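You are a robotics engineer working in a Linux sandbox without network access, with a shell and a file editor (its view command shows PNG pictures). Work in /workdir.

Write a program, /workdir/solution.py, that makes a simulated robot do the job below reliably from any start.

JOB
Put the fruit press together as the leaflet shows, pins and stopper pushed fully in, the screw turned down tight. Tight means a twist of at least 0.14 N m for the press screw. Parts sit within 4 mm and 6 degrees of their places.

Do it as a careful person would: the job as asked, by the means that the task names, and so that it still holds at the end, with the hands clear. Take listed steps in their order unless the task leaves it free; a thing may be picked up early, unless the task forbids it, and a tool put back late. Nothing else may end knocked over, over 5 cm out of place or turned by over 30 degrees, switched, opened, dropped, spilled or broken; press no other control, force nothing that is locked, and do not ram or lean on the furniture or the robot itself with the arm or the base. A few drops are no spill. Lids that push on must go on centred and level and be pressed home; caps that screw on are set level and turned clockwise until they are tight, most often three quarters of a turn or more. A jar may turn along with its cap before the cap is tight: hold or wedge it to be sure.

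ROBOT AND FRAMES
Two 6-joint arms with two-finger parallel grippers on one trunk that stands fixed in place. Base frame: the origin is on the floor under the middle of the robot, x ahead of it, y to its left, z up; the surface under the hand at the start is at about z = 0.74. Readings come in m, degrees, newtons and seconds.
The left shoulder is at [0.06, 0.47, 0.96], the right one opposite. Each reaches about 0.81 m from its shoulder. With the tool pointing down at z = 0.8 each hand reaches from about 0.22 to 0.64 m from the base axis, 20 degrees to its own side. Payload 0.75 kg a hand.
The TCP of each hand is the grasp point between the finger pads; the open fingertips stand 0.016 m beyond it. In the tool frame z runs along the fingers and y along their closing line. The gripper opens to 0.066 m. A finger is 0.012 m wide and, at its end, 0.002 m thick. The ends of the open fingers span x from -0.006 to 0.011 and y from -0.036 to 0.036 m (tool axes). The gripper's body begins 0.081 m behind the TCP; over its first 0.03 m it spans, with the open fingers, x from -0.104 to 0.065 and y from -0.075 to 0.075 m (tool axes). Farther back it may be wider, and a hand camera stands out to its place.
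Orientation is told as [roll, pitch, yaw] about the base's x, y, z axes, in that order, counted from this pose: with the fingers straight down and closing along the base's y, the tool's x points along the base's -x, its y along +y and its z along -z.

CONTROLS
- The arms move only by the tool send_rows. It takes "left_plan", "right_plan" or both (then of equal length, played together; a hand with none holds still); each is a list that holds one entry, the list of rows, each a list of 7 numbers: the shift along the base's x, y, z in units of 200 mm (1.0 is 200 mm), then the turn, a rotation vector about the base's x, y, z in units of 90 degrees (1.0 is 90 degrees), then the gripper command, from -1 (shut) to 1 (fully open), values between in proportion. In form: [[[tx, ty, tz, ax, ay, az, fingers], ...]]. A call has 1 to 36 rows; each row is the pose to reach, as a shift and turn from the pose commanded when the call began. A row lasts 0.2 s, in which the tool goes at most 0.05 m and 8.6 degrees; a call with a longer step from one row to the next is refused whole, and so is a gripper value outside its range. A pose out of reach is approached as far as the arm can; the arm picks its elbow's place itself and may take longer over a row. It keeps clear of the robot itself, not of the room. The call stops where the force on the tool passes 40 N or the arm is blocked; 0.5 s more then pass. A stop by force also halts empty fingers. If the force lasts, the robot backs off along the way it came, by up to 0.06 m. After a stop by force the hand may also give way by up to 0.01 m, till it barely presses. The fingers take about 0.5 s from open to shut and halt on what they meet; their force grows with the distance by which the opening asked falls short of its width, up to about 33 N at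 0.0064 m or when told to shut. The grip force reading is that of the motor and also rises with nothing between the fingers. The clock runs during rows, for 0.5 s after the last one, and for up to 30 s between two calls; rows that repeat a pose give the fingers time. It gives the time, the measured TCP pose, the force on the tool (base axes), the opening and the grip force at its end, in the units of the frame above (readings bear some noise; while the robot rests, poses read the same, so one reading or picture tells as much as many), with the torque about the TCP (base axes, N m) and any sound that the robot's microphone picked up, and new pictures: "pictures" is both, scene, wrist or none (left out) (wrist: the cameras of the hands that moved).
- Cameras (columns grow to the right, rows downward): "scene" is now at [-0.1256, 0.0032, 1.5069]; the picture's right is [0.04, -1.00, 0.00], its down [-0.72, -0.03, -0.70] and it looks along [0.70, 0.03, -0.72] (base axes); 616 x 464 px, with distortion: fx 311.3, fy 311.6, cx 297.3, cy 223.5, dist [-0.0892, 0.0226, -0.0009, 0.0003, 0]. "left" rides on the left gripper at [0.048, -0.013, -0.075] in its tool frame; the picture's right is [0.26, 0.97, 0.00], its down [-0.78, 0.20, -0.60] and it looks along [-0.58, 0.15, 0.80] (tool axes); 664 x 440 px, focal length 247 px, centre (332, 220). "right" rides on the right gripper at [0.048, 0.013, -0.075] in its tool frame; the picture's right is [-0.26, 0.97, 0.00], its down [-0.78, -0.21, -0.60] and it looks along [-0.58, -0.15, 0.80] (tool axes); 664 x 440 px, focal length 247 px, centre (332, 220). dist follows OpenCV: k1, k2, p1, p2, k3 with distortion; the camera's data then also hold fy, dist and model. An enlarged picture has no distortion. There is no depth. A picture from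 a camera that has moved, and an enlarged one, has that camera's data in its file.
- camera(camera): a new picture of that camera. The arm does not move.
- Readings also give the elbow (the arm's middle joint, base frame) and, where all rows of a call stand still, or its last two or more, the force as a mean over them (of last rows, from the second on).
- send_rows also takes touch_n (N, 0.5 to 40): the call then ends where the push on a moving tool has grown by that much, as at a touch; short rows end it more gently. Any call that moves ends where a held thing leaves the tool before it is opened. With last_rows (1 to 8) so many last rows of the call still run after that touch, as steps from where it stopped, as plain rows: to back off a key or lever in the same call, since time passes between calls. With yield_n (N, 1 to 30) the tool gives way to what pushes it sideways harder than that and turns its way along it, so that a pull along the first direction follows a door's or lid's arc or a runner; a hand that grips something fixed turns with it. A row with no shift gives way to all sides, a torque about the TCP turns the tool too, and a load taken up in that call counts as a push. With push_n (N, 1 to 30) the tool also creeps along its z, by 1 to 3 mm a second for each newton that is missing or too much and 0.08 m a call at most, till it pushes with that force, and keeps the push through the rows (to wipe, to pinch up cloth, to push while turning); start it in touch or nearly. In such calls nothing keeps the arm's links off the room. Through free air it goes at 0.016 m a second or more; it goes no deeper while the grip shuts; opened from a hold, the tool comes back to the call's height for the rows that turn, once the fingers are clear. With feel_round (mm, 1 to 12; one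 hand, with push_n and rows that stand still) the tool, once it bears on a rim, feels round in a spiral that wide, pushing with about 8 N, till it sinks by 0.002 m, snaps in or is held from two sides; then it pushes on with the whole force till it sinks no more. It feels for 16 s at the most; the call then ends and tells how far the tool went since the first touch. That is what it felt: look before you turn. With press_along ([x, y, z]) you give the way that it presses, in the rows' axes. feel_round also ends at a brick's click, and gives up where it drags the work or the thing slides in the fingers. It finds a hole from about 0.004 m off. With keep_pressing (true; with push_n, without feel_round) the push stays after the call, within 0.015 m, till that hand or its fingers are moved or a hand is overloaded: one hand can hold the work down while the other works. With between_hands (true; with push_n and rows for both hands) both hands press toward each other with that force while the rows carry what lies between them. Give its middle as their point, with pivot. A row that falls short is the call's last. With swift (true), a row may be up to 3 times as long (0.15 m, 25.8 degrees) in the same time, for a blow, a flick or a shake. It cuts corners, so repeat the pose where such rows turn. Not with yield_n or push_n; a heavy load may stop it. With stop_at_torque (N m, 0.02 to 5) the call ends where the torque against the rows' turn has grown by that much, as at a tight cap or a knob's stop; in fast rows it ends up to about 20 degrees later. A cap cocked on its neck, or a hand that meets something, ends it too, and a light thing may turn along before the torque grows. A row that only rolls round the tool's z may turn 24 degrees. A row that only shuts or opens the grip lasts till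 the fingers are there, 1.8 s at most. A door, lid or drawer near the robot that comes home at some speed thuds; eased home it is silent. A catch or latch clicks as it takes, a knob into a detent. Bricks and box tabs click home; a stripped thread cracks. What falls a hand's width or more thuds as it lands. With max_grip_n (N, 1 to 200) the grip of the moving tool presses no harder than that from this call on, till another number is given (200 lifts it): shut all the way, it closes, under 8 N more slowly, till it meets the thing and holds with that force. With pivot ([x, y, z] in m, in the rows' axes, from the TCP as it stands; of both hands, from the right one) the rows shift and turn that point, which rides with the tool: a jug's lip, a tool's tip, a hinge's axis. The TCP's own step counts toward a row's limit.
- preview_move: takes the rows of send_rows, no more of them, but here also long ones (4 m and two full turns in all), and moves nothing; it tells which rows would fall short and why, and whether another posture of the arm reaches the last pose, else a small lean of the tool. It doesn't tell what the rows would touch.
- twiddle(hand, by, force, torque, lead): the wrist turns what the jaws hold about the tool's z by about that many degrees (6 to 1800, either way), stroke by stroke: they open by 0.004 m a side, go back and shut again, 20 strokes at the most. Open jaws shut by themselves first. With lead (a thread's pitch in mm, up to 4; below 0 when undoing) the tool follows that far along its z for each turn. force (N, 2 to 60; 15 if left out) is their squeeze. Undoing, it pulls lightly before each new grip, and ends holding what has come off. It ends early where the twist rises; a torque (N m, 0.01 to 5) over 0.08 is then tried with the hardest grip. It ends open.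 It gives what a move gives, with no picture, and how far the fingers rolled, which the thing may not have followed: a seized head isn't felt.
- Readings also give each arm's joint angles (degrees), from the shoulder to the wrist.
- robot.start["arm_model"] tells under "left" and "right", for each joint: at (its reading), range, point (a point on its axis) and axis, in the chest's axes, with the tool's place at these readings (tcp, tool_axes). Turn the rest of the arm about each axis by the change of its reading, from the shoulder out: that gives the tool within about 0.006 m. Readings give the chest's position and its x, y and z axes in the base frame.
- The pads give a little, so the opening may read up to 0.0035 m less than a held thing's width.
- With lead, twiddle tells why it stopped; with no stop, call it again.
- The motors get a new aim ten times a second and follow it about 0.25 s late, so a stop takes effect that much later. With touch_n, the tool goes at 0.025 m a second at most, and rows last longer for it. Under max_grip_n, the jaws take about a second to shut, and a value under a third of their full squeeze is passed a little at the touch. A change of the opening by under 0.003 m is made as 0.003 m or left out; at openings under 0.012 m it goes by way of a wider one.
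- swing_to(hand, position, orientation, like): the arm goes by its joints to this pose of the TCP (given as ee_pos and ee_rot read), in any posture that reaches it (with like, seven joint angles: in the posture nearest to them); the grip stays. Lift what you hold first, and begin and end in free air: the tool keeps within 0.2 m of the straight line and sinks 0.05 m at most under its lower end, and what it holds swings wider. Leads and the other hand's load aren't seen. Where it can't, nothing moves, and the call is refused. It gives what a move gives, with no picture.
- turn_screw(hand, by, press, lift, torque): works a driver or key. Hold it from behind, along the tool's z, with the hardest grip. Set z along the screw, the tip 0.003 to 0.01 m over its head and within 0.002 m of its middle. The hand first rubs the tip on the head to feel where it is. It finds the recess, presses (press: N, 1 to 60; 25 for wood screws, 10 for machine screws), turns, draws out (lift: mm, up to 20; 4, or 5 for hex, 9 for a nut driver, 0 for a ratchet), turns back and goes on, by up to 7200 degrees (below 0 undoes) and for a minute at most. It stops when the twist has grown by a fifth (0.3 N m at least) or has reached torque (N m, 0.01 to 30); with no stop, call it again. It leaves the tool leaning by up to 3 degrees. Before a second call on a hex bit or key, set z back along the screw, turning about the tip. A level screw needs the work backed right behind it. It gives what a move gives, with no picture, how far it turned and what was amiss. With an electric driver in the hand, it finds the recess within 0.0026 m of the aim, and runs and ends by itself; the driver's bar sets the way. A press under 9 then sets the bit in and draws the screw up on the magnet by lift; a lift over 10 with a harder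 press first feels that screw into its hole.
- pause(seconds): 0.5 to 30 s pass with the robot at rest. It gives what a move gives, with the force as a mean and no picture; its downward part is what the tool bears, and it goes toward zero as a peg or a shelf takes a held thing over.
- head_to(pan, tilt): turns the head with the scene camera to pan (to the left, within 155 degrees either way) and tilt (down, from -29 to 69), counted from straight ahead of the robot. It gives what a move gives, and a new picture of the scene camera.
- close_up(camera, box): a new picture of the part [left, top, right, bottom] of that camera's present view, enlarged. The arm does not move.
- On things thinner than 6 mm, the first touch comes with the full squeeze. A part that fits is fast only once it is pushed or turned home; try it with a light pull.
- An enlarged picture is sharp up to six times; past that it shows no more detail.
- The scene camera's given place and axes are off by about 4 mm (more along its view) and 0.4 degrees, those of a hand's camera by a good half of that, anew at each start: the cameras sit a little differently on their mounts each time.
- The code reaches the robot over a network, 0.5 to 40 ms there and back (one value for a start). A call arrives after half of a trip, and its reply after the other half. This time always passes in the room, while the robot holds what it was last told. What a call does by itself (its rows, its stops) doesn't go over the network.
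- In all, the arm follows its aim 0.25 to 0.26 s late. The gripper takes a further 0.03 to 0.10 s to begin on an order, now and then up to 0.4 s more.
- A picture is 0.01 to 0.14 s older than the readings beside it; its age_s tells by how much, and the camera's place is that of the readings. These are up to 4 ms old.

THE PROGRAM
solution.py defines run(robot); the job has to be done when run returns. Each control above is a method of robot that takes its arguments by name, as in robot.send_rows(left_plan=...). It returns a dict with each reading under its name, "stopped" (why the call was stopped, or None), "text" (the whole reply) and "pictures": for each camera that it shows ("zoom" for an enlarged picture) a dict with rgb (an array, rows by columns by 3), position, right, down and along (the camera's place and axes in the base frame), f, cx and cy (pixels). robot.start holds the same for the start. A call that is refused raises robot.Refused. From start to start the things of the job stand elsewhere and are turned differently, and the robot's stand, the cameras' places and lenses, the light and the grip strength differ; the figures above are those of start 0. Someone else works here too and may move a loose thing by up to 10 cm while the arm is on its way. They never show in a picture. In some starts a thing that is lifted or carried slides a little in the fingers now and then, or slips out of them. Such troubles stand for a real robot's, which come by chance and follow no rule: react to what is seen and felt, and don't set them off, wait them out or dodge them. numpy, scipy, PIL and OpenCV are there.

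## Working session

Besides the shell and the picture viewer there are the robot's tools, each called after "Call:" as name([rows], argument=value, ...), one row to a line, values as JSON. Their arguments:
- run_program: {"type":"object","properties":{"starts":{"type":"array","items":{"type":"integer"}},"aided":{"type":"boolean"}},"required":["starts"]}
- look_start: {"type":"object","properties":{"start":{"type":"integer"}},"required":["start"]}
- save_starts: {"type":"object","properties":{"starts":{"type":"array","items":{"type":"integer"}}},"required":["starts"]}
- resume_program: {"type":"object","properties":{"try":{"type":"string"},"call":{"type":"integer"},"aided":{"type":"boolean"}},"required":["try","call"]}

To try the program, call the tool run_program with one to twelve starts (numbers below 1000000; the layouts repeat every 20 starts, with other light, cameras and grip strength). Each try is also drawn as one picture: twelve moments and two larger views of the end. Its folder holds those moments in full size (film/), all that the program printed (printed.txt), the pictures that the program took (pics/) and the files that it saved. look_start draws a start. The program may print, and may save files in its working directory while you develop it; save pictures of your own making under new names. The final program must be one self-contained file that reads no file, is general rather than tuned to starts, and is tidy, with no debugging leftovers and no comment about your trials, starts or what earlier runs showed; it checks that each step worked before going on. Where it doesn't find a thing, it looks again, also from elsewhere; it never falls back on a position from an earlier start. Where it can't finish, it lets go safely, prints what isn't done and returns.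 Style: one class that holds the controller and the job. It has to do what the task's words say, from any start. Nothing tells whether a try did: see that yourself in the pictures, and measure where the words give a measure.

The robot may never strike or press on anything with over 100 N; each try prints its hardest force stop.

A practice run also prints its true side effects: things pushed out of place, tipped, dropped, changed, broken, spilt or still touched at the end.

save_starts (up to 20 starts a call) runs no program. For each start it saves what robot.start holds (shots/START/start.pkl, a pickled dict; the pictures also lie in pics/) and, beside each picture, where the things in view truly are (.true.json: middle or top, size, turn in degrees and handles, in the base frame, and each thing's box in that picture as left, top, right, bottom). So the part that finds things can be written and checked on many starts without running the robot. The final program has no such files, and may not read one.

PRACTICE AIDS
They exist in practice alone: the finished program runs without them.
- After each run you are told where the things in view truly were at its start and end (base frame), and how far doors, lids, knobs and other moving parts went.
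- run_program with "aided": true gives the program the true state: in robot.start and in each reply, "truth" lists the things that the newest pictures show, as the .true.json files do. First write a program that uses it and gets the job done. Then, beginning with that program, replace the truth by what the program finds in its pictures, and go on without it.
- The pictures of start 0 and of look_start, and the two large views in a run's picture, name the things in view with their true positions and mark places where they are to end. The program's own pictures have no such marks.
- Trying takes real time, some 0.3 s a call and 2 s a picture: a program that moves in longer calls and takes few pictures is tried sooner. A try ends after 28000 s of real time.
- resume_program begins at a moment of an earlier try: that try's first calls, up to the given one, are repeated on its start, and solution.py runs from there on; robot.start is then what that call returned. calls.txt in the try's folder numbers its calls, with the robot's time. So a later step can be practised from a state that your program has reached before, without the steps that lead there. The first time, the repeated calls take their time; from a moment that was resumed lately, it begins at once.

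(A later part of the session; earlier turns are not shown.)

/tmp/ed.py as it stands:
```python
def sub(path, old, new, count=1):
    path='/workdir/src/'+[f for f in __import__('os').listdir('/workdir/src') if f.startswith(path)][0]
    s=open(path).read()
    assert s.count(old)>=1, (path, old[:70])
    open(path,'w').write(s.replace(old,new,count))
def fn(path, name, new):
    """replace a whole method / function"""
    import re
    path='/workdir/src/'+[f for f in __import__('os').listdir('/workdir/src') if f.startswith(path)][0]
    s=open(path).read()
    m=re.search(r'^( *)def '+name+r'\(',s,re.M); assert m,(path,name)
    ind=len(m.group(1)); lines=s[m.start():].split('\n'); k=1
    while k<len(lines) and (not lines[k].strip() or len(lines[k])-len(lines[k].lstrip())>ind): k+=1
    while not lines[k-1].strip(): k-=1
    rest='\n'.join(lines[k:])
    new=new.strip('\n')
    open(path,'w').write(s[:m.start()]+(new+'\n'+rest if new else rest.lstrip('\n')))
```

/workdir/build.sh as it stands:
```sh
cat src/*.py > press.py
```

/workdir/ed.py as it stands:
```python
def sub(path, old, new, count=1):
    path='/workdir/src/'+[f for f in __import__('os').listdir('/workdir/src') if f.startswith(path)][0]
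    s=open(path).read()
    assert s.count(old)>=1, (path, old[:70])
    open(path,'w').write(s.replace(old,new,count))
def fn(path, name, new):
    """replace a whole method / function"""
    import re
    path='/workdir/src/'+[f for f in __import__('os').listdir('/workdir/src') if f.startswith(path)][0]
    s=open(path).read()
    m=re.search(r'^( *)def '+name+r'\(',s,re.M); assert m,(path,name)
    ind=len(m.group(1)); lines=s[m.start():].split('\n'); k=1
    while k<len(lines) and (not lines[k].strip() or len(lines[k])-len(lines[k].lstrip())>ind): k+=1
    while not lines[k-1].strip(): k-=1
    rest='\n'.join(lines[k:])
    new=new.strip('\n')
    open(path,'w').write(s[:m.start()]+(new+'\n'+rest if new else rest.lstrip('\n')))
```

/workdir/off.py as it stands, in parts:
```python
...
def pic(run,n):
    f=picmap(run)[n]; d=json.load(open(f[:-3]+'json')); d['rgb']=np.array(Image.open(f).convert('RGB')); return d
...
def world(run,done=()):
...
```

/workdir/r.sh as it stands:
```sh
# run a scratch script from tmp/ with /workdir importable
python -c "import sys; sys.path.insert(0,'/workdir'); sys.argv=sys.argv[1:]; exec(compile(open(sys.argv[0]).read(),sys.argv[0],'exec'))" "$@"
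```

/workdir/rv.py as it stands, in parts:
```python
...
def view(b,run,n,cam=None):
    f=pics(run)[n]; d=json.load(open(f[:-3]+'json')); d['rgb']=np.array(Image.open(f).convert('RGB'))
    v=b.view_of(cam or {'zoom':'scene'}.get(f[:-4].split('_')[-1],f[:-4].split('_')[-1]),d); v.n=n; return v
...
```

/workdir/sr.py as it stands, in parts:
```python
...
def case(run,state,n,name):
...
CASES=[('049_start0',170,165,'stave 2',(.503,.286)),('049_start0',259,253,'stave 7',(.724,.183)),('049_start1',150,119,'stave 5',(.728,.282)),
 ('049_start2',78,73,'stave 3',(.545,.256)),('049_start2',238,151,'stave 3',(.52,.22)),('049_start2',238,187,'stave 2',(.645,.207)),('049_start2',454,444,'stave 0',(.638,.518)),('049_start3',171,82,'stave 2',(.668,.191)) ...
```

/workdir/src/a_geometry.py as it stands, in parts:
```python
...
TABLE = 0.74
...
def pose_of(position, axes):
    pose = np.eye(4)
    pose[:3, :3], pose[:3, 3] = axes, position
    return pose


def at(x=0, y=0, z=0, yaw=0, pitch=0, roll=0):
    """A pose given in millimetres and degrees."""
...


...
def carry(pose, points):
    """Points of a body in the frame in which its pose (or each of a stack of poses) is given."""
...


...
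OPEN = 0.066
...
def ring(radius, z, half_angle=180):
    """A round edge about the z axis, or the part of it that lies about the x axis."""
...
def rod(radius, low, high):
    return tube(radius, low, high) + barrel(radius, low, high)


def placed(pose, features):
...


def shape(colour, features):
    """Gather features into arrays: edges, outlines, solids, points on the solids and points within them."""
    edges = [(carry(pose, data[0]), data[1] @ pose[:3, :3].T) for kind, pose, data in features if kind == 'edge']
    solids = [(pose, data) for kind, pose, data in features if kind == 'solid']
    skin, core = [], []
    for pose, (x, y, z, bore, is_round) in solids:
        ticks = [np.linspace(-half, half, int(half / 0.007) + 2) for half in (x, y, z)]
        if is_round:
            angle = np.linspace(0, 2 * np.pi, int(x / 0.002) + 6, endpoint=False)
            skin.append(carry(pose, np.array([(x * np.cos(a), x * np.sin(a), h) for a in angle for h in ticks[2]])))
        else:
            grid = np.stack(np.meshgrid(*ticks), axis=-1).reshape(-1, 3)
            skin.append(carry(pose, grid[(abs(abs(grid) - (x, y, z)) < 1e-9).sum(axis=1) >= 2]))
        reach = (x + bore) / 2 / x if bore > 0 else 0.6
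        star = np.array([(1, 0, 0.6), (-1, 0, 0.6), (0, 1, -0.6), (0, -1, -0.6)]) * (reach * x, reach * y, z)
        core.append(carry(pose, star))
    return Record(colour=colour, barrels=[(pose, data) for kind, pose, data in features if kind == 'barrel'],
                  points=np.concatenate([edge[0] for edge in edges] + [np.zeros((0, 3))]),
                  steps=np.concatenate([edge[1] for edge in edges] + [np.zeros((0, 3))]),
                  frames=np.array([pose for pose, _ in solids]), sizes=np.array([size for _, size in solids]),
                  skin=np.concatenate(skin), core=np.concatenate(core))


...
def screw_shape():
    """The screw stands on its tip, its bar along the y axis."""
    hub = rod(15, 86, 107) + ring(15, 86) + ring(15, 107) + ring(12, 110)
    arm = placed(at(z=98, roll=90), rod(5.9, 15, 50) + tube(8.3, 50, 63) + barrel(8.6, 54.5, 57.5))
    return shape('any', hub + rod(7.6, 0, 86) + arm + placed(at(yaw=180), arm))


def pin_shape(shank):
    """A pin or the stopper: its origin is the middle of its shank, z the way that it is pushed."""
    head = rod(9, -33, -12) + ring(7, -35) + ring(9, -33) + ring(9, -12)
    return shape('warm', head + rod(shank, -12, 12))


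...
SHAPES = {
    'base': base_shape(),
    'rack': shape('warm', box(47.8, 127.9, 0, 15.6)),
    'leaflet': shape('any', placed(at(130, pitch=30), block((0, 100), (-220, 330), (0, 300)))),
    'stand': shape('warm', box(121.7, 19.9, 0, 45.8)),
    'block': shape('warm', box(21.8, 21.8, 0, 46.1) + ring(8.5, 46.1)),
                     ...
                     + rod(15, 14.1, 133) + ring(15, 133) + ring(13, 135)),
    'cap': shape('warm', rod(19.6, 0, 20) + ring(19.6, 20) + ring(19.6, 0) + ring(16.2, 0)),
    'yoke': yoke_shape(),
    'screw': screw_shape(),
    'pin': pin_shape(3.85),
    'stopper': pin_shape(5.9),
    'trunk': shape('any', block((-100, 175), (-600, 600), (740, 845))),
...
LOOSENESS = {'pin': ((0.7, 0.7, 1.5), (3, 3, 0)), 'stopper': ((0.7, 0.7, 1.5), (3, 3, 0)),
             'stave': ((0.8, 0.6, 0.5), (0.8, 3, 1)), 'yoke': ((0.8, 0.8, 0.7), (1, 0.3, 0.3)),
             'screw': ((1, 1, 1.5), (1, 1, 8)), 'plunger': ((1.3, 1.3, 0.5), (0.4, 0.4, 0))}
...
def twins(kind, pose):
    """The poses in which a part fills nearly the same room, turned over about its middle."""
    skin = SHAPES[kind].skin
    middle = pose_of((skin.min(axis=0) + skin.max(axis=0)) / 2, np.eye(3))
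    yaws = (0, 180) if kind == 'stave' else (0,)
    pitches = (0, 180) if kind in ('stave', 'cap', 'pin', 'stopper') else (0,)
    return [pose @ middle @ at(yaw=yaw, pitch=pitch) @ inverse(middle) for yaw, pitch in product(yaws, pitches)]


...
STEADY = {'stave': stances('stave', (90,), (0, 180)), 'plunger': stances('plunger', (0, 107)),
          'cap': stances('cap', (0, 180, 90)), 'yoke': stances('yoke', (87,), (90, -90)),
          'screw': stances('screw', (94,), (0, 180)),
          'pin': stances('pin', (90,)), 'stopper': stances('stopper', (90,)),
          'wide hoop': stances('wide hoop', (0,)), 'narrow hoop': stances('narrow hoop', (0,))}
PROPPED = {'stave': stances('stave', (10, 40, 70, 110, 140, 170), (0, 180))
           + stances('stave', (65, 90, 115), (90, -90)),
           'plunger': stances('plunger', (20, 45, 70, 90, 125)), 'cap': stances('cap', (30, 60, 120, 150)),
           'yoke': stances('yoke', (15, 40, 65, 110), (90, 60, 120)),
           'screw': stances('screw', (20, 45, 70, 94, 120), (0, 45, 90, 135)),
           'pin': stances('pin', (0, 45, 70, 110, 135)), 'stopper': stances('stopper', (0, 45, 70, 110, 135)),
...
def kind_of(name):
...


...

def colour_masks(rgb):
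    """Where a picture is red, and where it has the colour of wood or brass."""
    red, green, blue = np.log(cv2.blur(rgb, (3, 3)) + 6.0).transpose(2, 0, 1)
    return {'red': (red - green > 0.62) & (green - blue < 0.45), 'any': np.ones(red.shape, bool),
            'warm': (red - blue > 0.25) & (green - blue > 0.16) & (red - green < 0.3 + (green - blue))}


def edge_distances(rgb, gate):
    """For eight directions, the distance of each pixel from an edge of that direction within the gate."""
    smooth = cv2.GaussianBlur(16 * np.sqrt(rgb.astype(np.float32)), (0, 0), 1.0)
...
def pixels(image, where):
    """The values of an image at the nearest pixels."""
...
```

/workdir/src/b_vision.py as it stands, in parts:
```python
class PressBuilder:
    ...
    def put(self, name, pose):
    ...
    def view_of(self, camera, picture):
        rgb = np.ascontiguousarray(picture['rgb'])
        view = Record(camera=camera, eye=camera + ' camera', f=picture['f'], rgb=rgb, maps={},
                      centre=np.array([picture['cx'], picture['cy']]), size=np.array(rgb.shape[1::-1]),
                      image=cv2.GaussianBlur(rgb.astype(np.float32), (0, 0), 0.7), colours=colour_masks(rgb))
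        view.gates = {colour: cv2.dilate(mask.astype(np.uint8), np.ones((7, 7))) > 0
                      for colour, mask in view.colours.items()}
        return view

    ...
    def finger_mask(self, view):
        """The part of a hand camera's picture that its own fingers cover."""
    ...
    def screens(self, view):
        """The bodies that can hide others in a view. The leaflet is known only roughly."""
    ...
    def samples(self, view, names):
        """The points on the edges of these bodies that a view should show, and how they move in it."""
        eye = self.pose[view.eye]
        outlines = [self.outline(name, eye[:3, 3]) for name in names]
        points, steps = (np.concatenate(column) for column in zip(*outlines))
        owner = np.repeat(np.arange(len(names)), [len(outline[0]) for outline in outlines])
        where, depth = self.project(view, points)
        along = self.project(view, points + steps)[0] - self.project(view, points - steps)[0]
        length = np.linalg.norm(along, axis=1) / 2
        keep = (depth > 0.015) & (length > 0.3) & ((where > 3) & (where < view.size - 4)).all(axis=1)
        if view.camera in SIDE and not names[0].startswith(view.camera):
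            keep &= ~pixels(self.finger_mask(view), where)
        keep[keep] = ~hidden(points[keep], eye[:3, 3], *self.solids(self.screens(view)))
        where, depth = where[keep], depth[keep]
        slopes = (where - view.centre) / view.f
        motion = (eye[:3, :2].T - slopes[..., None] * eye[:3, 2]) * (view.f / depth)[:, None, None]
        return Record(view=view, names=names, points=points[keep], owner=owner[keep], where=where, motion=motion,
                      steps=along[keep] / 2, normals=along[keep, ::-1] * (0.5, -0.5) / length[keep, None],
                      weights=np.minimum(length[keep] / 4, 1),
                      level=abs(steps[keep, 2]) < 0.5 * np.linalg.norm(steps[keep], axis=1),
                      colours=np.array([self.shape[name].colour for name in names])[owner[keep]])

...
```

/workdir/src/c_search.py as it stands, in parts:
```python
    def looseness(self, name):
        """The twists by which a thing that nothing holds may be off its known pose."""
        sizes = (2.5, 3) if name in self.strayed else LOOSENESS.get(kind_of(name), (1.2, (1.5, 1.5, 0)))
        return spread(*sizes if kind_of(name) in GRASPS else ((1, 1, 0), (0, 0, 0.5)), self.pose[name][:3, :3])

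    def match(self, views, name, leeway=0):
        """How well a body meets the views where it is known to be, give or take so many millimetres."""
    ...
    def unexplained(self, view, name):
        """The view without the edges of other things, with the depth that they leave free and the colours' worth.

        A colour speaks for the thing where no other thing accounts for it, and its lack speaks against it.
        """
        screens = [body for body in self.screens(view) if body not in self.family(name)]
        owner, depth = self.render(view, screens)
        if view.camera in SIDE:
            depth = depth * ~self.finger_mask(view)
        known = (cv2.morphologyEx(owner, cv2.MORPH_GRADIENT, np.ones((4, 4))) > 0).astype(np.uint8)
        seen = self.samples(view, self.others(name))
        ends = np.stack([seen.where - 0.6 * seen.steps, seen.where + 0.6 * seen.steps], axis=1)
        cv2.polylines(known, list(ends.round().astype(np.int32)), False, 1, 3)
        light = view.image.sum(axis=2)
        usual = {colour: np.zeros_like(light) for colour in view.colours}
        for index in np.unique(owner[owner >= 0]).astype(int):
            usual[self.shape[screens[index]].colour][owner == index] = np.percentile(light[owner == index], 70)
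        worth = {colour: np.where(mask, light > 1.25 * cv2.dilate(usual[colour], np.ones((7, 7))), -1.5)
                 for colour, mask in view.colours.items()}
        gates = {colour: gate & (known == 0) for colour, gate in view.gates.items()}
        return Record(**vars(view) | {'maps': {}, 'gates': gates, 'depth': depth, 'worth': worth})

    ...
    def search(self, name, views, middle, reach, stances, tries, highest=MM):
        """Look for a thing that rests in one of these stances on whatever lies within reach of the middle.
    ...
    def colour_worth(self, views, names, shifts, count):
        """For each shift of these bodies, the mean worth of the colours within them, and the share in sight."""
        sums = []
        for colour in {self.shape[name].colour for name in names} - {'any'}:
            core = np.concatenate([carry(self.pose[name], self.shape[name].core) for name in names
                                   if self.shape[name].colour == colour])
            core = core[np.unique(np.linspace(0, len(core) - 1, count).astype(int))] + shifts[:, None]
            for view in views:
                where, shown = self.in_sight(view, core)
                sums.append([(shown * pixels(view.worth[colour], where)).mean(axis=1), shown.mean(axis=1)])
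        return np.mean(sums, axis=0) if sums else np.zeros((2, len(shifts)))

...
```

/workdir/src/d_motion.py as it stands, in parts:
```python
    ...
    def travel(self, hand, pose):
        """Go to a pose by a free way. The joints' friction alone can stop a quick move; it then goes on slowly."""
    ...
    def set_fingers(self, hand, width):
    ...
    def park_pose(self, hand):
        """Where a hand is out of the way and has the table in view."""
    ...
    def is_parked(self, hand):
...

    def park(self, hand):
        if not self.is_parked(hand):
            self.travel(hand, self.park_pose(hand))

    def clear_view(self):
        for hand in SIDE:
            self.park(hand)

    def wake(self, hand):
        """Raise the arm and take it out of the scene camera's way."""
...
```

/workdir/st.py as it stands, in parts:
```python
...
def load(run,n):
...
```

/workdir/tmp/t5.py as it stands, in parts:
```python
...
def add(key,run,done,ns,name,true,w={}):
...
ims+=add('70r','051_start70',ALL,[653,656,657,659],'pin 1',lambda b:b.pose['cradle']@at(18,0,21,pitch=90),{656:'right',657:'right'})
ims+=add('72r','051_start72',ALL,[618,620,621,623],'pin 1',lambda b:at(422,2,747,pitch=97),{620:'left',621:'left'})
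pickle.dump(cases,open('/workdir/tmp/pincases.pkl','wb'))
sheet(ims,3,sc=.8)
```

View /workdir/tmp/m.png

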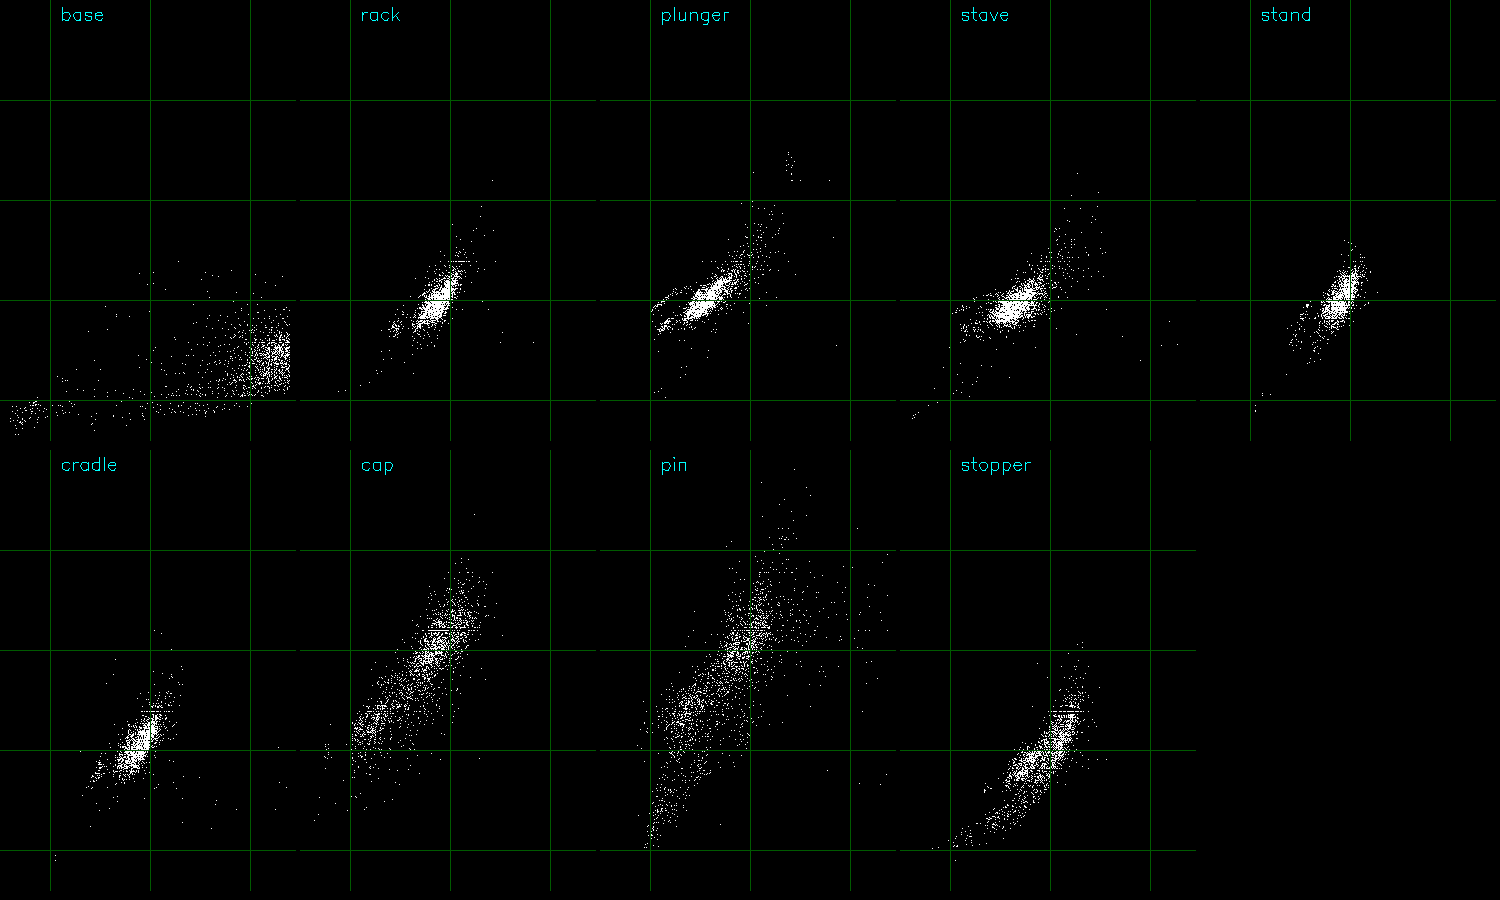

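```bash
cd /workdir && cat > tmp/e2.py <<'EOF'
from ed import *
sub('a', '''def shape(colour, features):
    """Gather features into arrays: edges, outlines, solids, points on the solids and points within them."""
''','''def shape(colour, features, tint=None, tinted=None):
    """Gather features into arrays: edges, outlines, solids, points on the solids and points within them.

    All edges border on the colour. The first so many solids have the tint, which is that colour unless given.
    """
''')
sub('a', '''    return Record(colour=colour, barrels=''','''    return Record(colour=colour, tint=tint or colour,
                  barrels=''')
sub('a', "core=np.concatenate(core))", "core=np.concatenate(core[:tinted]))")
sub('a', "    return shape('any', hub + rod(7.6, 0, 86) + arm + placed(at(yaw=180), arm))", "    return shape('any', hub + rod(7.6, 0, 86) + arm + placed(at(yaw=180), arm), 'red', 1)")
fn('a','pin_shape','''
def pin_shape(shank, *colours):
    """A pin or the stopper: its origin is the middle of its shank, z the way that it is pushed."""
    head = rod(9, -33, -12) + ring(7, -35) + ring(9, -33) + ring(9, -12)
    return shape(colours[0], head + rod(shank, -12, 12), *colours[1:])
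''')
fn('a','pin_shape','''
def peg(shank):
    """A pin or the stopper: its origin is the middle of its shank, z the way that it is pushed."""
    return rod(9, -33, -12) + ring(7, -35) + ring(9, -33) + ring(9, -12) + rod(shank, -12, 12)
''')
sub('a', "    'pin': pin_shape(3.85),\n    'stopper': pin_shape(5.9),", "    'pin': shape('any', peg(3.85), 'brass', 1),\n    'stopper': shape('warm', peg(5.9)),")
sub('a', "ring(19.6, 0) + ring(16.2, 0)),", "ring(19.6, 0) + ring(16.2, 0), 'brass'),")
fn('a','colour_masks','''
def colour_masks(rgb):
    """Where a picture is red, where it has the warm colour of wood or brass, and where that of brass alone."""
    red, green, blue = np.log(cv2.blur(rgb, (3, 3)) + 6.0).transpose(2, 0, 1)
    redness, yellowness = red - green, green - blue
    return {'any': np.ones(red.shape, bool), 'red': (redness > 0.62) & (yellowness < 0.45),
            'warm': (redness + yellowness > 0.25) & (yellowness > 0.16) & (redness < 0.3 + yellowness),
            'brass': (redness > -0.1) & (yellowness > 0.45 + 0.6 * redness)}
''')
sub('b', "f=picture['f'], rgb=rgb, maps={},", "f=picture['f'], rgb=rgb, maps={}, known=None,")
sub('b', """            keep &= ~pixels(self.finger_mask(view), where)
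""","""            keep &= ~pixels(self.finger_mask(view), where)
        if view.known is not None:
            keep &= ~pixels(view.known, where)
""")
sub('c', "usual[self.shape[screens[index]].colour][owner == index]", "usual[self.shape[screens[index]].tint][owner == index]")
sub('c', """        gates = {colour: gate & (known == 0) for colour, gate in view.gates.items()}
        return Record(**vars(view) | {'maps': {}, 'gates': gates, 'depth': depth, 'worth': worth})""",
"""        worth['brass'][view.colours['warm'] & ~view.colours['brass']] = -0.5
        gates = {colour: gate & (known == 0) for colour, gate in view.gates.items()}
        return Record(**vars(view) | {'maps': {}, 'known': known > 0, 'gates': gates, 'depth': depth, 'worth': worth})""")
sub('c', """        for colour in {self.shape[name].colour for name in names} - {'any'}:
            core = np.concatenate([carry(self.pose[name], self.shape[name].core) for name in names
                                   if self.shape[name].colour == colour])
""","""        for tint in {self.shape[name].tint for name in names} - {'any'}:
            core = np.concatenate([carry(self.pose[name], self.shape[name].core) for name in names
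                                   if self.shape[name].tint == tint])
""")
sub('c', "pixels(view.worth[colour], where)", "pixels(view.worth[tint], where)")
EOF
sh r.sh tmp/e2.py && sh build.sh && cat > pc.py <<'EOF'
"""offline cases of self-contained runs"""
from off import *
def pcase(key):
    pose,parent,name,vs,run=pickle.load(open('/workdir/tmp/pincases.pkl','rb'))[key]
    b=world(run); b.pose,b.parent=dict(pose),dict(parent); b.strayed.add(name)
    return b,name,[b.view_of(c,pic(run,n)) for c,n in vs]
def report(b,name,views,found,true,k=4):
    un=[b.unexplained(v,name) for v in views]; keep=b.pose[name]
    mid=lambda p:carry(p,b.shape[name].skin).mean(0)
    for m,p in found[:k]:
        b.put(name,p); each=[b.match([v],name,1) for v in un]; w,s=b.colour_worth(un,[name],np.zeros((1,3)),40)[:,0]
        print('   merit %.2f off %4.0f mm %3.0f deg | colour %5.2f | edges %.2f'%(m,np.linalg.norm((mid(p)-(mid(true) if np.ndim(true)>1 else np.r_[true,mid(p)[2]])))*1e3,np.degrees(np.arccos(np.clip(p[:3,2]@true[:3,2],-1,1))) if np.ndim(true)>1 else 0,w/max(s,1e-6),sum(e.met for e in each)/(sum(e.shown for e in each)+3)),*['%.2f/%d'%(e.overall,e.shown) for e in each])
    b.put(name,keep)
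EOF
sed -i "s/at(422,2,747,pitch=97)/at(446,-8,747,pitch=97)/; s/{620:'left',621:'left'}/{620:'left',621:'left'}/; s/\[618,620,621,623\]/[618,620,621]/" tmp/t5.py && sh r.sh tmp/t5.py && cat > tmp/t7.py <<'EOF'
from pc import *
for key in ('74a','70a','70r','72r'):
    b,name,vs=pcase(key); true=b.pose[name]; t=time.time(); print(key)
    report(b,name,vs,[(0,true)],true)
    mid=np.r_[true[:2,3]+(.013,.022),TABLE]
    for st in (STEADY,PROPPED):
        f=b.search(name,vs,mid,0.19 if key[-1]=='a' else .03,st['pin'],12,.15); print('  search %.0f s'%(time.time()-t)); report(b,name,vs,f,true)
EOF
sh r.sh tmp/t7.py
```

```text
   hand left 46 0.82
   hand right 48 0.84
74a [ 0.61 -0.2   0.75] [ 1.   -0.01 -0.  ] 0.783255257361843 128.99618948925416
   hand right 664 0.75
   hand left 663 0.72
70a [ 0.61 -0.26  0.76] [ 1.   -0.    0.01] 0.802483959951833 128.1767447962975
   hand right 656 0.76
   hand left 659 0.64
70r [ 0.62 -0.26  0.76] [ 1.   -0.    0.01] 0.7900935635925518 168.6133214993743
   hand left 620 0.74
72r [ 0.45 -0.01  0.75] [ 1.   -0.01 -0.02] 0.7483837854491402 109.27650485201428
74a
   merit 0.00 off    0 mm   0 deg | colour  0.58 | edges 0.83 0.77/34 0.80/41 0.80/29
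  search 5 s
   merit 0.74 off    0 mm   0 deg | colour  0.58 | edges 0.83 0.76/34 0.79/41 0.81/27
   merit 0.66 off   18 mm 176 deg | colour  0.88 | edges 0.67 0.57/29 0.66/35 0.66/26
   merit 0.52 off   17 mm 151 deg | colour  0.62 | edges 0.52 0.47/33 0.58/26 0.40/25
   merit 0.49 off   17 mm 152 deg | colour  1.00 | edges 0.52 0.39/33 0.61/40 0.44/20
  search 19 s
   merit 0.59 off   19 mm 164 deg | colour  0.88 | edges 0.60 0.57/29 0.56/38 0.55/20
   merit 0.53 off    2 mm  13 deg | colour  0.33 | edges 0.59 0.57/37 0.58/38 0.51/22
   merit 0.52 off   16 mm 131 deg | colour  0.62 | edges 0.48 0.56/25 0.43/31 0.37/27
   merit 0.51 off   18 mm 144 deg | colour  0.58 | edges 0.53 0.40/28 0.67/28 0.40/26
70a
   merit 0.00 off    0 mm   0 deg | colour  0.67 | edges 0.80 0.74/41 0.82/35 0.73/31
  search 5 s
   merit 0.79 off    0 mm   0 deg | colour  0.67 | edges 0.80 0.74/41 0.82/35 0.73/31
   merit 0.64 off   18 mm 179 deg | colour  0.75 | edges 0.67 0.61/35 0.75/29 0.51/25
   merit 0.42 off   16 mm 155 deg | colour  0.75 | edges 0.43 0.46/30 0.36/28 0.38/28
   merit 0.40 off   11 mm  61 deg | colour  0.62 | edges 0.41 0.27/38 0.52/33 0.40/33
  search 19 s
   merit 0.54 off    4 mm  11 deg | colour  0.75 | edges 0.57 0.52/40 0.59/32 0.53/30
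   merit 0.50 off   10 mm  23 deg | colour  0.88 | edges 0.52 0.65/40 0.43/33 0.37/32
   merit 0.48 off    4 mm  18 deg | colour  0.67 | edges 0.50 0.52/40 0.49/35 0.41/28
   merit 0.46 off   10 mm  61 deg | colour  0.88 | edges 0.43 0.29/37 0.67/28 0.29/28
70r
   merit 0.00 off    0 mm   0 deg | colour  0.88 | edges 0.78 0.79/53 0.66/60 0.82/46
  search 2 s
   merit 0.78 off    0 mm   0 deg | colour  0.88 | edges 0.78 0.81/53 0.64/60 0.82/46
   merit 0.78 off    0 mm   0 deg | colour  0.88 | edges 0.78 0.81/53 0.66/60 0.82/46
   merit 0.46 off    2 mm   6 deg | colour  0.88 | edges 0.50 0.55/52 0.36/56 0.55/46
   merit 0.41 off    5 mm  19 deg | colour  1.00 | edges 0.44 0.28/54 0.47/54 0.52/46
  search 6 s
   merit 0.49 off    3 mm  14 deg | colour  0.88 | edges 0.50 0.49/56 0.47/58 0.48/39
   merit 0.47 off    3 mm  17 deg | colour  0.88 | edges 0.46 0.35/48 0.48/53 0.48/42
   merit 0.32 off   11 mm  47 deg | colour  0.88 | edges 0.39 0.42/43 0.34/47 0.35/37
   merit 0.32 off    5 mm 159 deg | colour  0.55 | edges 0.33 0.31/42 0.32/53 0.30/39
72r
   merit 0.00 off    0 mm   0 deg | colour  1.00 | edges 0.78 0.78/47 0.75/61
  search 2 s
   merit 0.75 off    0 mm   0 deg | colour  1.00 | edges 0.76 0.75/47 0.74/61
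   merit 0.33 off    9 mm  31 deg | colour  1.00 | edges 0.32 0.36/52 0.28/61
   merit 0.25 off    7 mm  29 deg | colour  1.00 | edges 0.23 0.34/37 0.15/59
   merit 0.25 off    9 mm  62 deg | colour  1.00 | edges 0.27 0.29/34 0.25/62
  search 5 s
   merit 0.49 off    1 mm   8 deg | colour  1.00 | edges 0.44 0.44/44 0.43/62
   merit 0.39 off   11 mm  45 deg | colour  0.81 | edges 0.44 0.41/32 0.44/49
   merit 0.37 off   11 mm  91 deg | colour  0.57 | edges 0.50 0.64/25 0.34/31
   merit 0.28 off   11 mm  46 deg | colour  0.79 | edges 0.32 0.21/25 0.35/59
```

```bash
cd /workdir && cat > tmp/e3.py <<'EOF'
from ed import *
sub('a', '''    """The poses in which a part fills nearly the same room, turned over about its middle."""
    skin = SHAPES[kind].skin
    middle = pose_of((skin.min(axis=0) + skin.max(axis=0)) / 2, np.eye(3))
''','''    """The poses in which a part looks much the same, turned over about its middle; a pin about that of its head."""
    skin = SHAPES[kind].skin
    middle = SHAPES[kind].frames[0] if kind == 'pin' else pose_of((skin.min(axis=0) + skin.max(axis=0)) / 2, np.eye(3))
''')
sub('c', """        sizes = (2.5, 3) if name in self.strayed else LOOSENESS.get(kind_of(name), (1.2, (1.5, 1.5, 0)))
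""","""        sizes = LOOSENESS.get(kind_of(name), (1.2, (1.5, 1.5, 0)))
        if name in self.strayed:
            sizes = 2.5, max(3, 0.3 / np.ptp(self.shape[name].skin, axis=0).max())
""")
fn('d','park','''
    def park(self, hand):
        """Take a hand out of the way. Shut fingers would block its camera's view."""
        arm = self.arms[hand]
        if not self.is_parked(hand):
            self.travel(hand, self.park_pose(hand))
        if not arm.holds and arm.grip < OPEN:
            self.set_fingers(hand, OPEN)
''')
EOF
sh r.sh tmp/e3.py && sh build.sh && cat > tmp/t8.py <<'EOF'
from sr import *
from pc import report
for run,state,n,name,true in CASES[int(sys.argv[1])::2]:
    b,vs=case(run,state,n,name); print(run,name,true); mid=np.r_[np.clip(np.add(true,(-.03,.02)),(.3,-.6),(.7,.6)),TABLE]
    for st in (STEADY,PROPPED):
        f=b.search(name,vs,mid,0.19,st['stave'],12,.15); report(b,name,vs,f,true,3); print('   --')
EOF
(sh r.sh tmp/t8.py 0 > tmp/o0.txt & sh r.sh tmp/t8.py 1 > tmp/o1.txt; wait); cat tmp/o0.txt tmp/o1.txt; grep -hE "INJECT|recognise|match" runs/050_*/out.txt | cut -c1-150 | head -50
```

```text
049_start0 stave 2 (0.503, 0.286)
049_start0 stave 7 (0.724, 0.183)
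   merit 0.93 off    9 mm   0 deg | colour  1.00 | edges 0.95 0.91/66 0.96/93 0.60/7
   merit 0.73 off    5 mm   0 deg | colour  0.97 | edges 0.76 0.81/59 0.70/88 0.55/8
   merit 0.69 off   20 mm   0 deg | colour  0.82 | edges 0.73 0.87/42 0.62/84 0.62/5
   --
   merit 0.56 off   27 mm   0 deg | colour  1.00 | edges 0.58 0.63/59 0.51/85 0.50/5
   merit 0.55 off   32 mm   0 deg | colour  0.91 | edges 0.53 0.53/73 0.50/86 0.50/5
   merit 0.55 off   21 mm   0 deg | colour  0.92 | edges 0.57 0.52/73 0.59/100 0.45/8
   --
049_start2 stave 3 (0.545, 0.256)
   merit 0.89 off    6 mm   0 deg | colour  0.98 | edges 0.92 0.87/97 0.92/92 0.90/94
   merit 0.71 off    7 mm   0 deg | colour  1.00 | edges 0.74 0.70/90 0.75/88 0.72/87
   merit 0.71 off   32 mm   0 deg | colour  0.80 | edges 0.75 0.71/98 0.70/87 0.79/77
   --
   merit 0.73 off   32 mm   0 deg | colour  0.80 | edges 0.74 0.71/98 0.68/87 0.81/77
   merit 0.73 off    7 mm   0 deg | colour  1.00 | edges 0.75 0.69/90 0.77/88 0.73/87
   merit 0.69 off   33 mm   0 deg | colour  0.66 | edges 0.71 0.71/88 0.64/84 0.75/73
   --
049_start2 stave 2 (0.645, 0.207)
   merit 0.90 off    7 mm   0 deg | colour  1.00 | edges 0.91 0.93/65 0.79/42 0.77/9
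   merit 0.89 off    7 mm   0 deg | colour  1.00 | edges 0.90 0.92/64 0.78/42 0.77/9
   merit 0.76 off    6 mm   0 deg | colour  1.00 | edges 0.76 0.77/58 0.67/39 0.68/12
   --
   merit 0.43 off   14 mm   0 deg | colour  0.92 | edges 0.44 0.37/64 0.61/35 0.31/24
   merit 0.40 off  161 mm   0 deg | colour  0.26 | edges 0.48 0.49/57 0.41/53 0.49/27
   merit 0.39 off  162 mm   0 deg | colour  0.27 | edges 0.49 0.50/59 0.52/33 0.41/49
   --
049_start3 stave 2 (0.668, 0.191)
   merit 0.84 off    5 mm   0 deg | colour  0.78 | edges 0.84 0.81/41 0.72/10 0.63/5
   merit 0.71 off   11 mm   0 deg | colour  0.87 | edges 0.69 0.67/41 0.46/10 0.67/6
   merit 0.61 off    4 mm   0 deg | colour  0.85 | edges 0.65 0.59/52 0.64/10 0.58/6
   --
   merit 0.32 off   84 mm   0 deg | colour  0.50 | edges 0.37 0.25/51 0.40/30 0.52/25
   merit 0.27 off  133 mm   0 deg | colour  0.00 | edges 0.42 0.48/75 0.38/53 0.20/18
   merit 0.26 off  160 mm   0 deg | colour  0.15 | edges 0.37 0.38/38 0.37/46 0.32/50
   --
58 INJECT plunger row 7 [ 0.38 -0.02  0.81]
72 match plunger 0.618 [ 0.37 -0.02  0.74] [0. 0. 1.]
77 recognise plunger 0.699 0.699 403.523 0.72/195 0.67/189 0.68/190 [ 0.36 -0.02  0.74] [ 0. -0.  1.]
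134 INJECT cap row 5 [ 0.49 -0.24  0.78]
150 recognise cap 0.456 0.456 67.27 0.25/41 0.43/51 0.60/52 [ 0.48 -0.24  0.74] [0.02 0.02 1.  ]
155 match cap 0.706 [ 0.48 -0.24  0.74] [0. 0. 1.]
155 match cap 0.626 [ 0.48 -0.24  0.76] [ 0.02 -0.   -1.  ]
160 recognise cap 0.503 0.503 75.096 0.49/42 0.53/52 0.44/51 [ 0.48 -0.24  0.74] [0.03 0.02 1.  ]
217 INJECT yoke row 6 [ 0.58 -0.36  0.88]
230 match yoke 0.052 [ 0.69 -0.54  0.75] [-0.97 -0.25  0.03]
230 match yoke 0.012 [ 0.26 -0.57  0.75] [0.98 0.21 0.06]
230 match yoke 0.011 [ 0.69 -0.54  0.75] [-0.95 -0.28  0.1 ]
233 match yoke 0.096 [ 0.43 -0.45  0.74] [-0.2  -0.16  0.97]
233 match yoke 0.084 [ 0.42 -0.45  0.76] [-0.19 -0.17  0.97]
233 match yoke 0.057 [ 0.63 -0.46  0.86] [-0.86 -0.43 -0.29]
242 match yoke 0.039 [ 0.55 -0.09  0.78] [ 0.21  0.98 -0.02]
242 match yoke 0.022 [ 0.26 -0.57  0.75] [0.97 0.25 0.07]
242 match yoke 0.02 [ 0.64 -0.04  0.78] [-0.5   0.87  0.03]
251 match yoke 0.1 [ 0.44 -0.46  0.74] [-0.2  -0.16  0.97]
251 match yoke 0.087 [ 0.42 -0.45  0.76] [-0.21 -0.14  0.97]
251 match yoke 0.082 [ 0.4  -0.43  0.76] [-0.17 -0.19  0.97]
256 match yoke 0.006 [ 0.55 -0.5   0.76] [-0.18  0.07  0.98]
256 match yoke 0.003 [ 0.56 -0.55  0.78] [-0.49  0.51  0.7 ]
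256 match yoke 0.0 [ 0.59 -0.53  0.78] [-0.54  0.46  0.7 ]
275 match yoke 0.071 [ 0.23 -0.61  0.85] [0.8  0.59 0.12]
275 match yoke 0.065 [ 0.25 -0.63  0.85] [0.81 0.57 0.12]
275 match yoke 0.059 [ 0.24 -0.62  0.85] [0.82 0.57 0.07]
286 match yoke 0.036 [ 0.69 -0.54  0.75] [-0.97 -0.26  0.04]
286 match yoke 0.019 [ 0.62 -0.7   0.75] [-0.29  0.95  0.06]
286 match yoke 0.008 [ 0.69 -0.55  0.75] [-0.96 -0.29  0.04]
289 match yoke 0.122 [ 0.41 -0.44  0.76] [-0.23 -0.12  0.97]
289 match yoke 0.106 [ 0.41 -0.43  0.76] [-0.18 -0.19  0.97]
289 match yoke 0.098 [ 0.43 -0.46  0.74] [-0.22 -0.13  0.97]
298 match yoke 0.096 [ 0.66 -0.02  0.78] [-0.68  0.73  0.03]
298 match yoke 0.08 [ 0.66 -0.02  0.77] [-0.71  0.71  0.03]
298 match yoke 0.033 [ 0.67 -0.47  0.79] [-0.96 -0.26 -0.05]
307 match yoke 0.135 [ 0.41 -0.44  0.76] [-0.23 -0.12  0.97]
307 match yoke 0.101 [ 0.42 -0.45  0.75] [-0.22 -0.1   0.97]
307 match yoke 0.094 [ 0.41 -0.43  0.76] [-0.18 -0.21  0.96]
312 match yoke 0.0 [ 0.54 -0.52  0.76] [0.05 0.19 0.98]
312 match yoke 0.0 [ 0.56 -0.52  0.74] [-0.26  0.13  0.96]
312 match yoke 0.0 [ 0.57 -0.52  0.74] [-0.27  0.25  0.93]
331 match yoke 0.102 [0.66 0.14 0.77] [-0.72 -0.7   0.06]
331 match yoke 0.077 [0.6  0.17 0.78] [-0.26 -0.97  0.  ]
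331 match yoke 0.046 [ 0.66 -0.45  0.79] [-0.82 -0.57  0.05]
58 INJECT plunger row 1 [ 0.44 -0.16  0.78]
75 recognise plunger 0.559 0.559 368.987 0.64/194 0.35/230 0.69/232 [ 0.45 -0.14  0.74] [ 0. -0.  1.]
81 match plunger 0.508 [ 0.45 -0.15  0.74] [0. 0. 1.]
81 match plunger 0.503 [ 0.45 -0.15  0.74] [0. 0. 1.]
81 match plunger 0.502 [ 0.45 -0.15  0.74] [0. 0. 1.]Traceback (most recent call last):
  File "<string>", line 1, in <module>
    import sys; sys.path.insert(0,'/workdir'); sys.argv=sys.argv[1:]; exec(compile(open(sys.argv[0]).read(),sys.argv[0],'exec'))
                                                                      ~~~~^^^^^^^^^^^^^^^^^^^^^^^^^^^^^^^^^^^^^^^^^^^^^^^^^^^^^^
  File "tmp/t8.py", line 6, in <module>
    f=b.search(name,vs,mid,0.19,st['stave'],12,.15); report(b,name,vs,f,true,3); print('   --')
  File "/workdir/press.py", line 923, in search
    views, border = [self.unexplained(view, name) for view in views], np.add(reach, (0.16, 0.16))
                     ~~~~~~~~~~~~~~~~^^^^^^^^^^^^
  File "/workdir/press.py", line 899, in unexplained
    usual[self.shape[screens[index]].tint][owner == index] = np.percentile(light[owner == index], 70)
          ^^^^^^^^^^^^^^^^^^^^^^^^^^^^^^^
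AttributeError: 'types.SimpleNamespace' object has no attribute 'tint'
```

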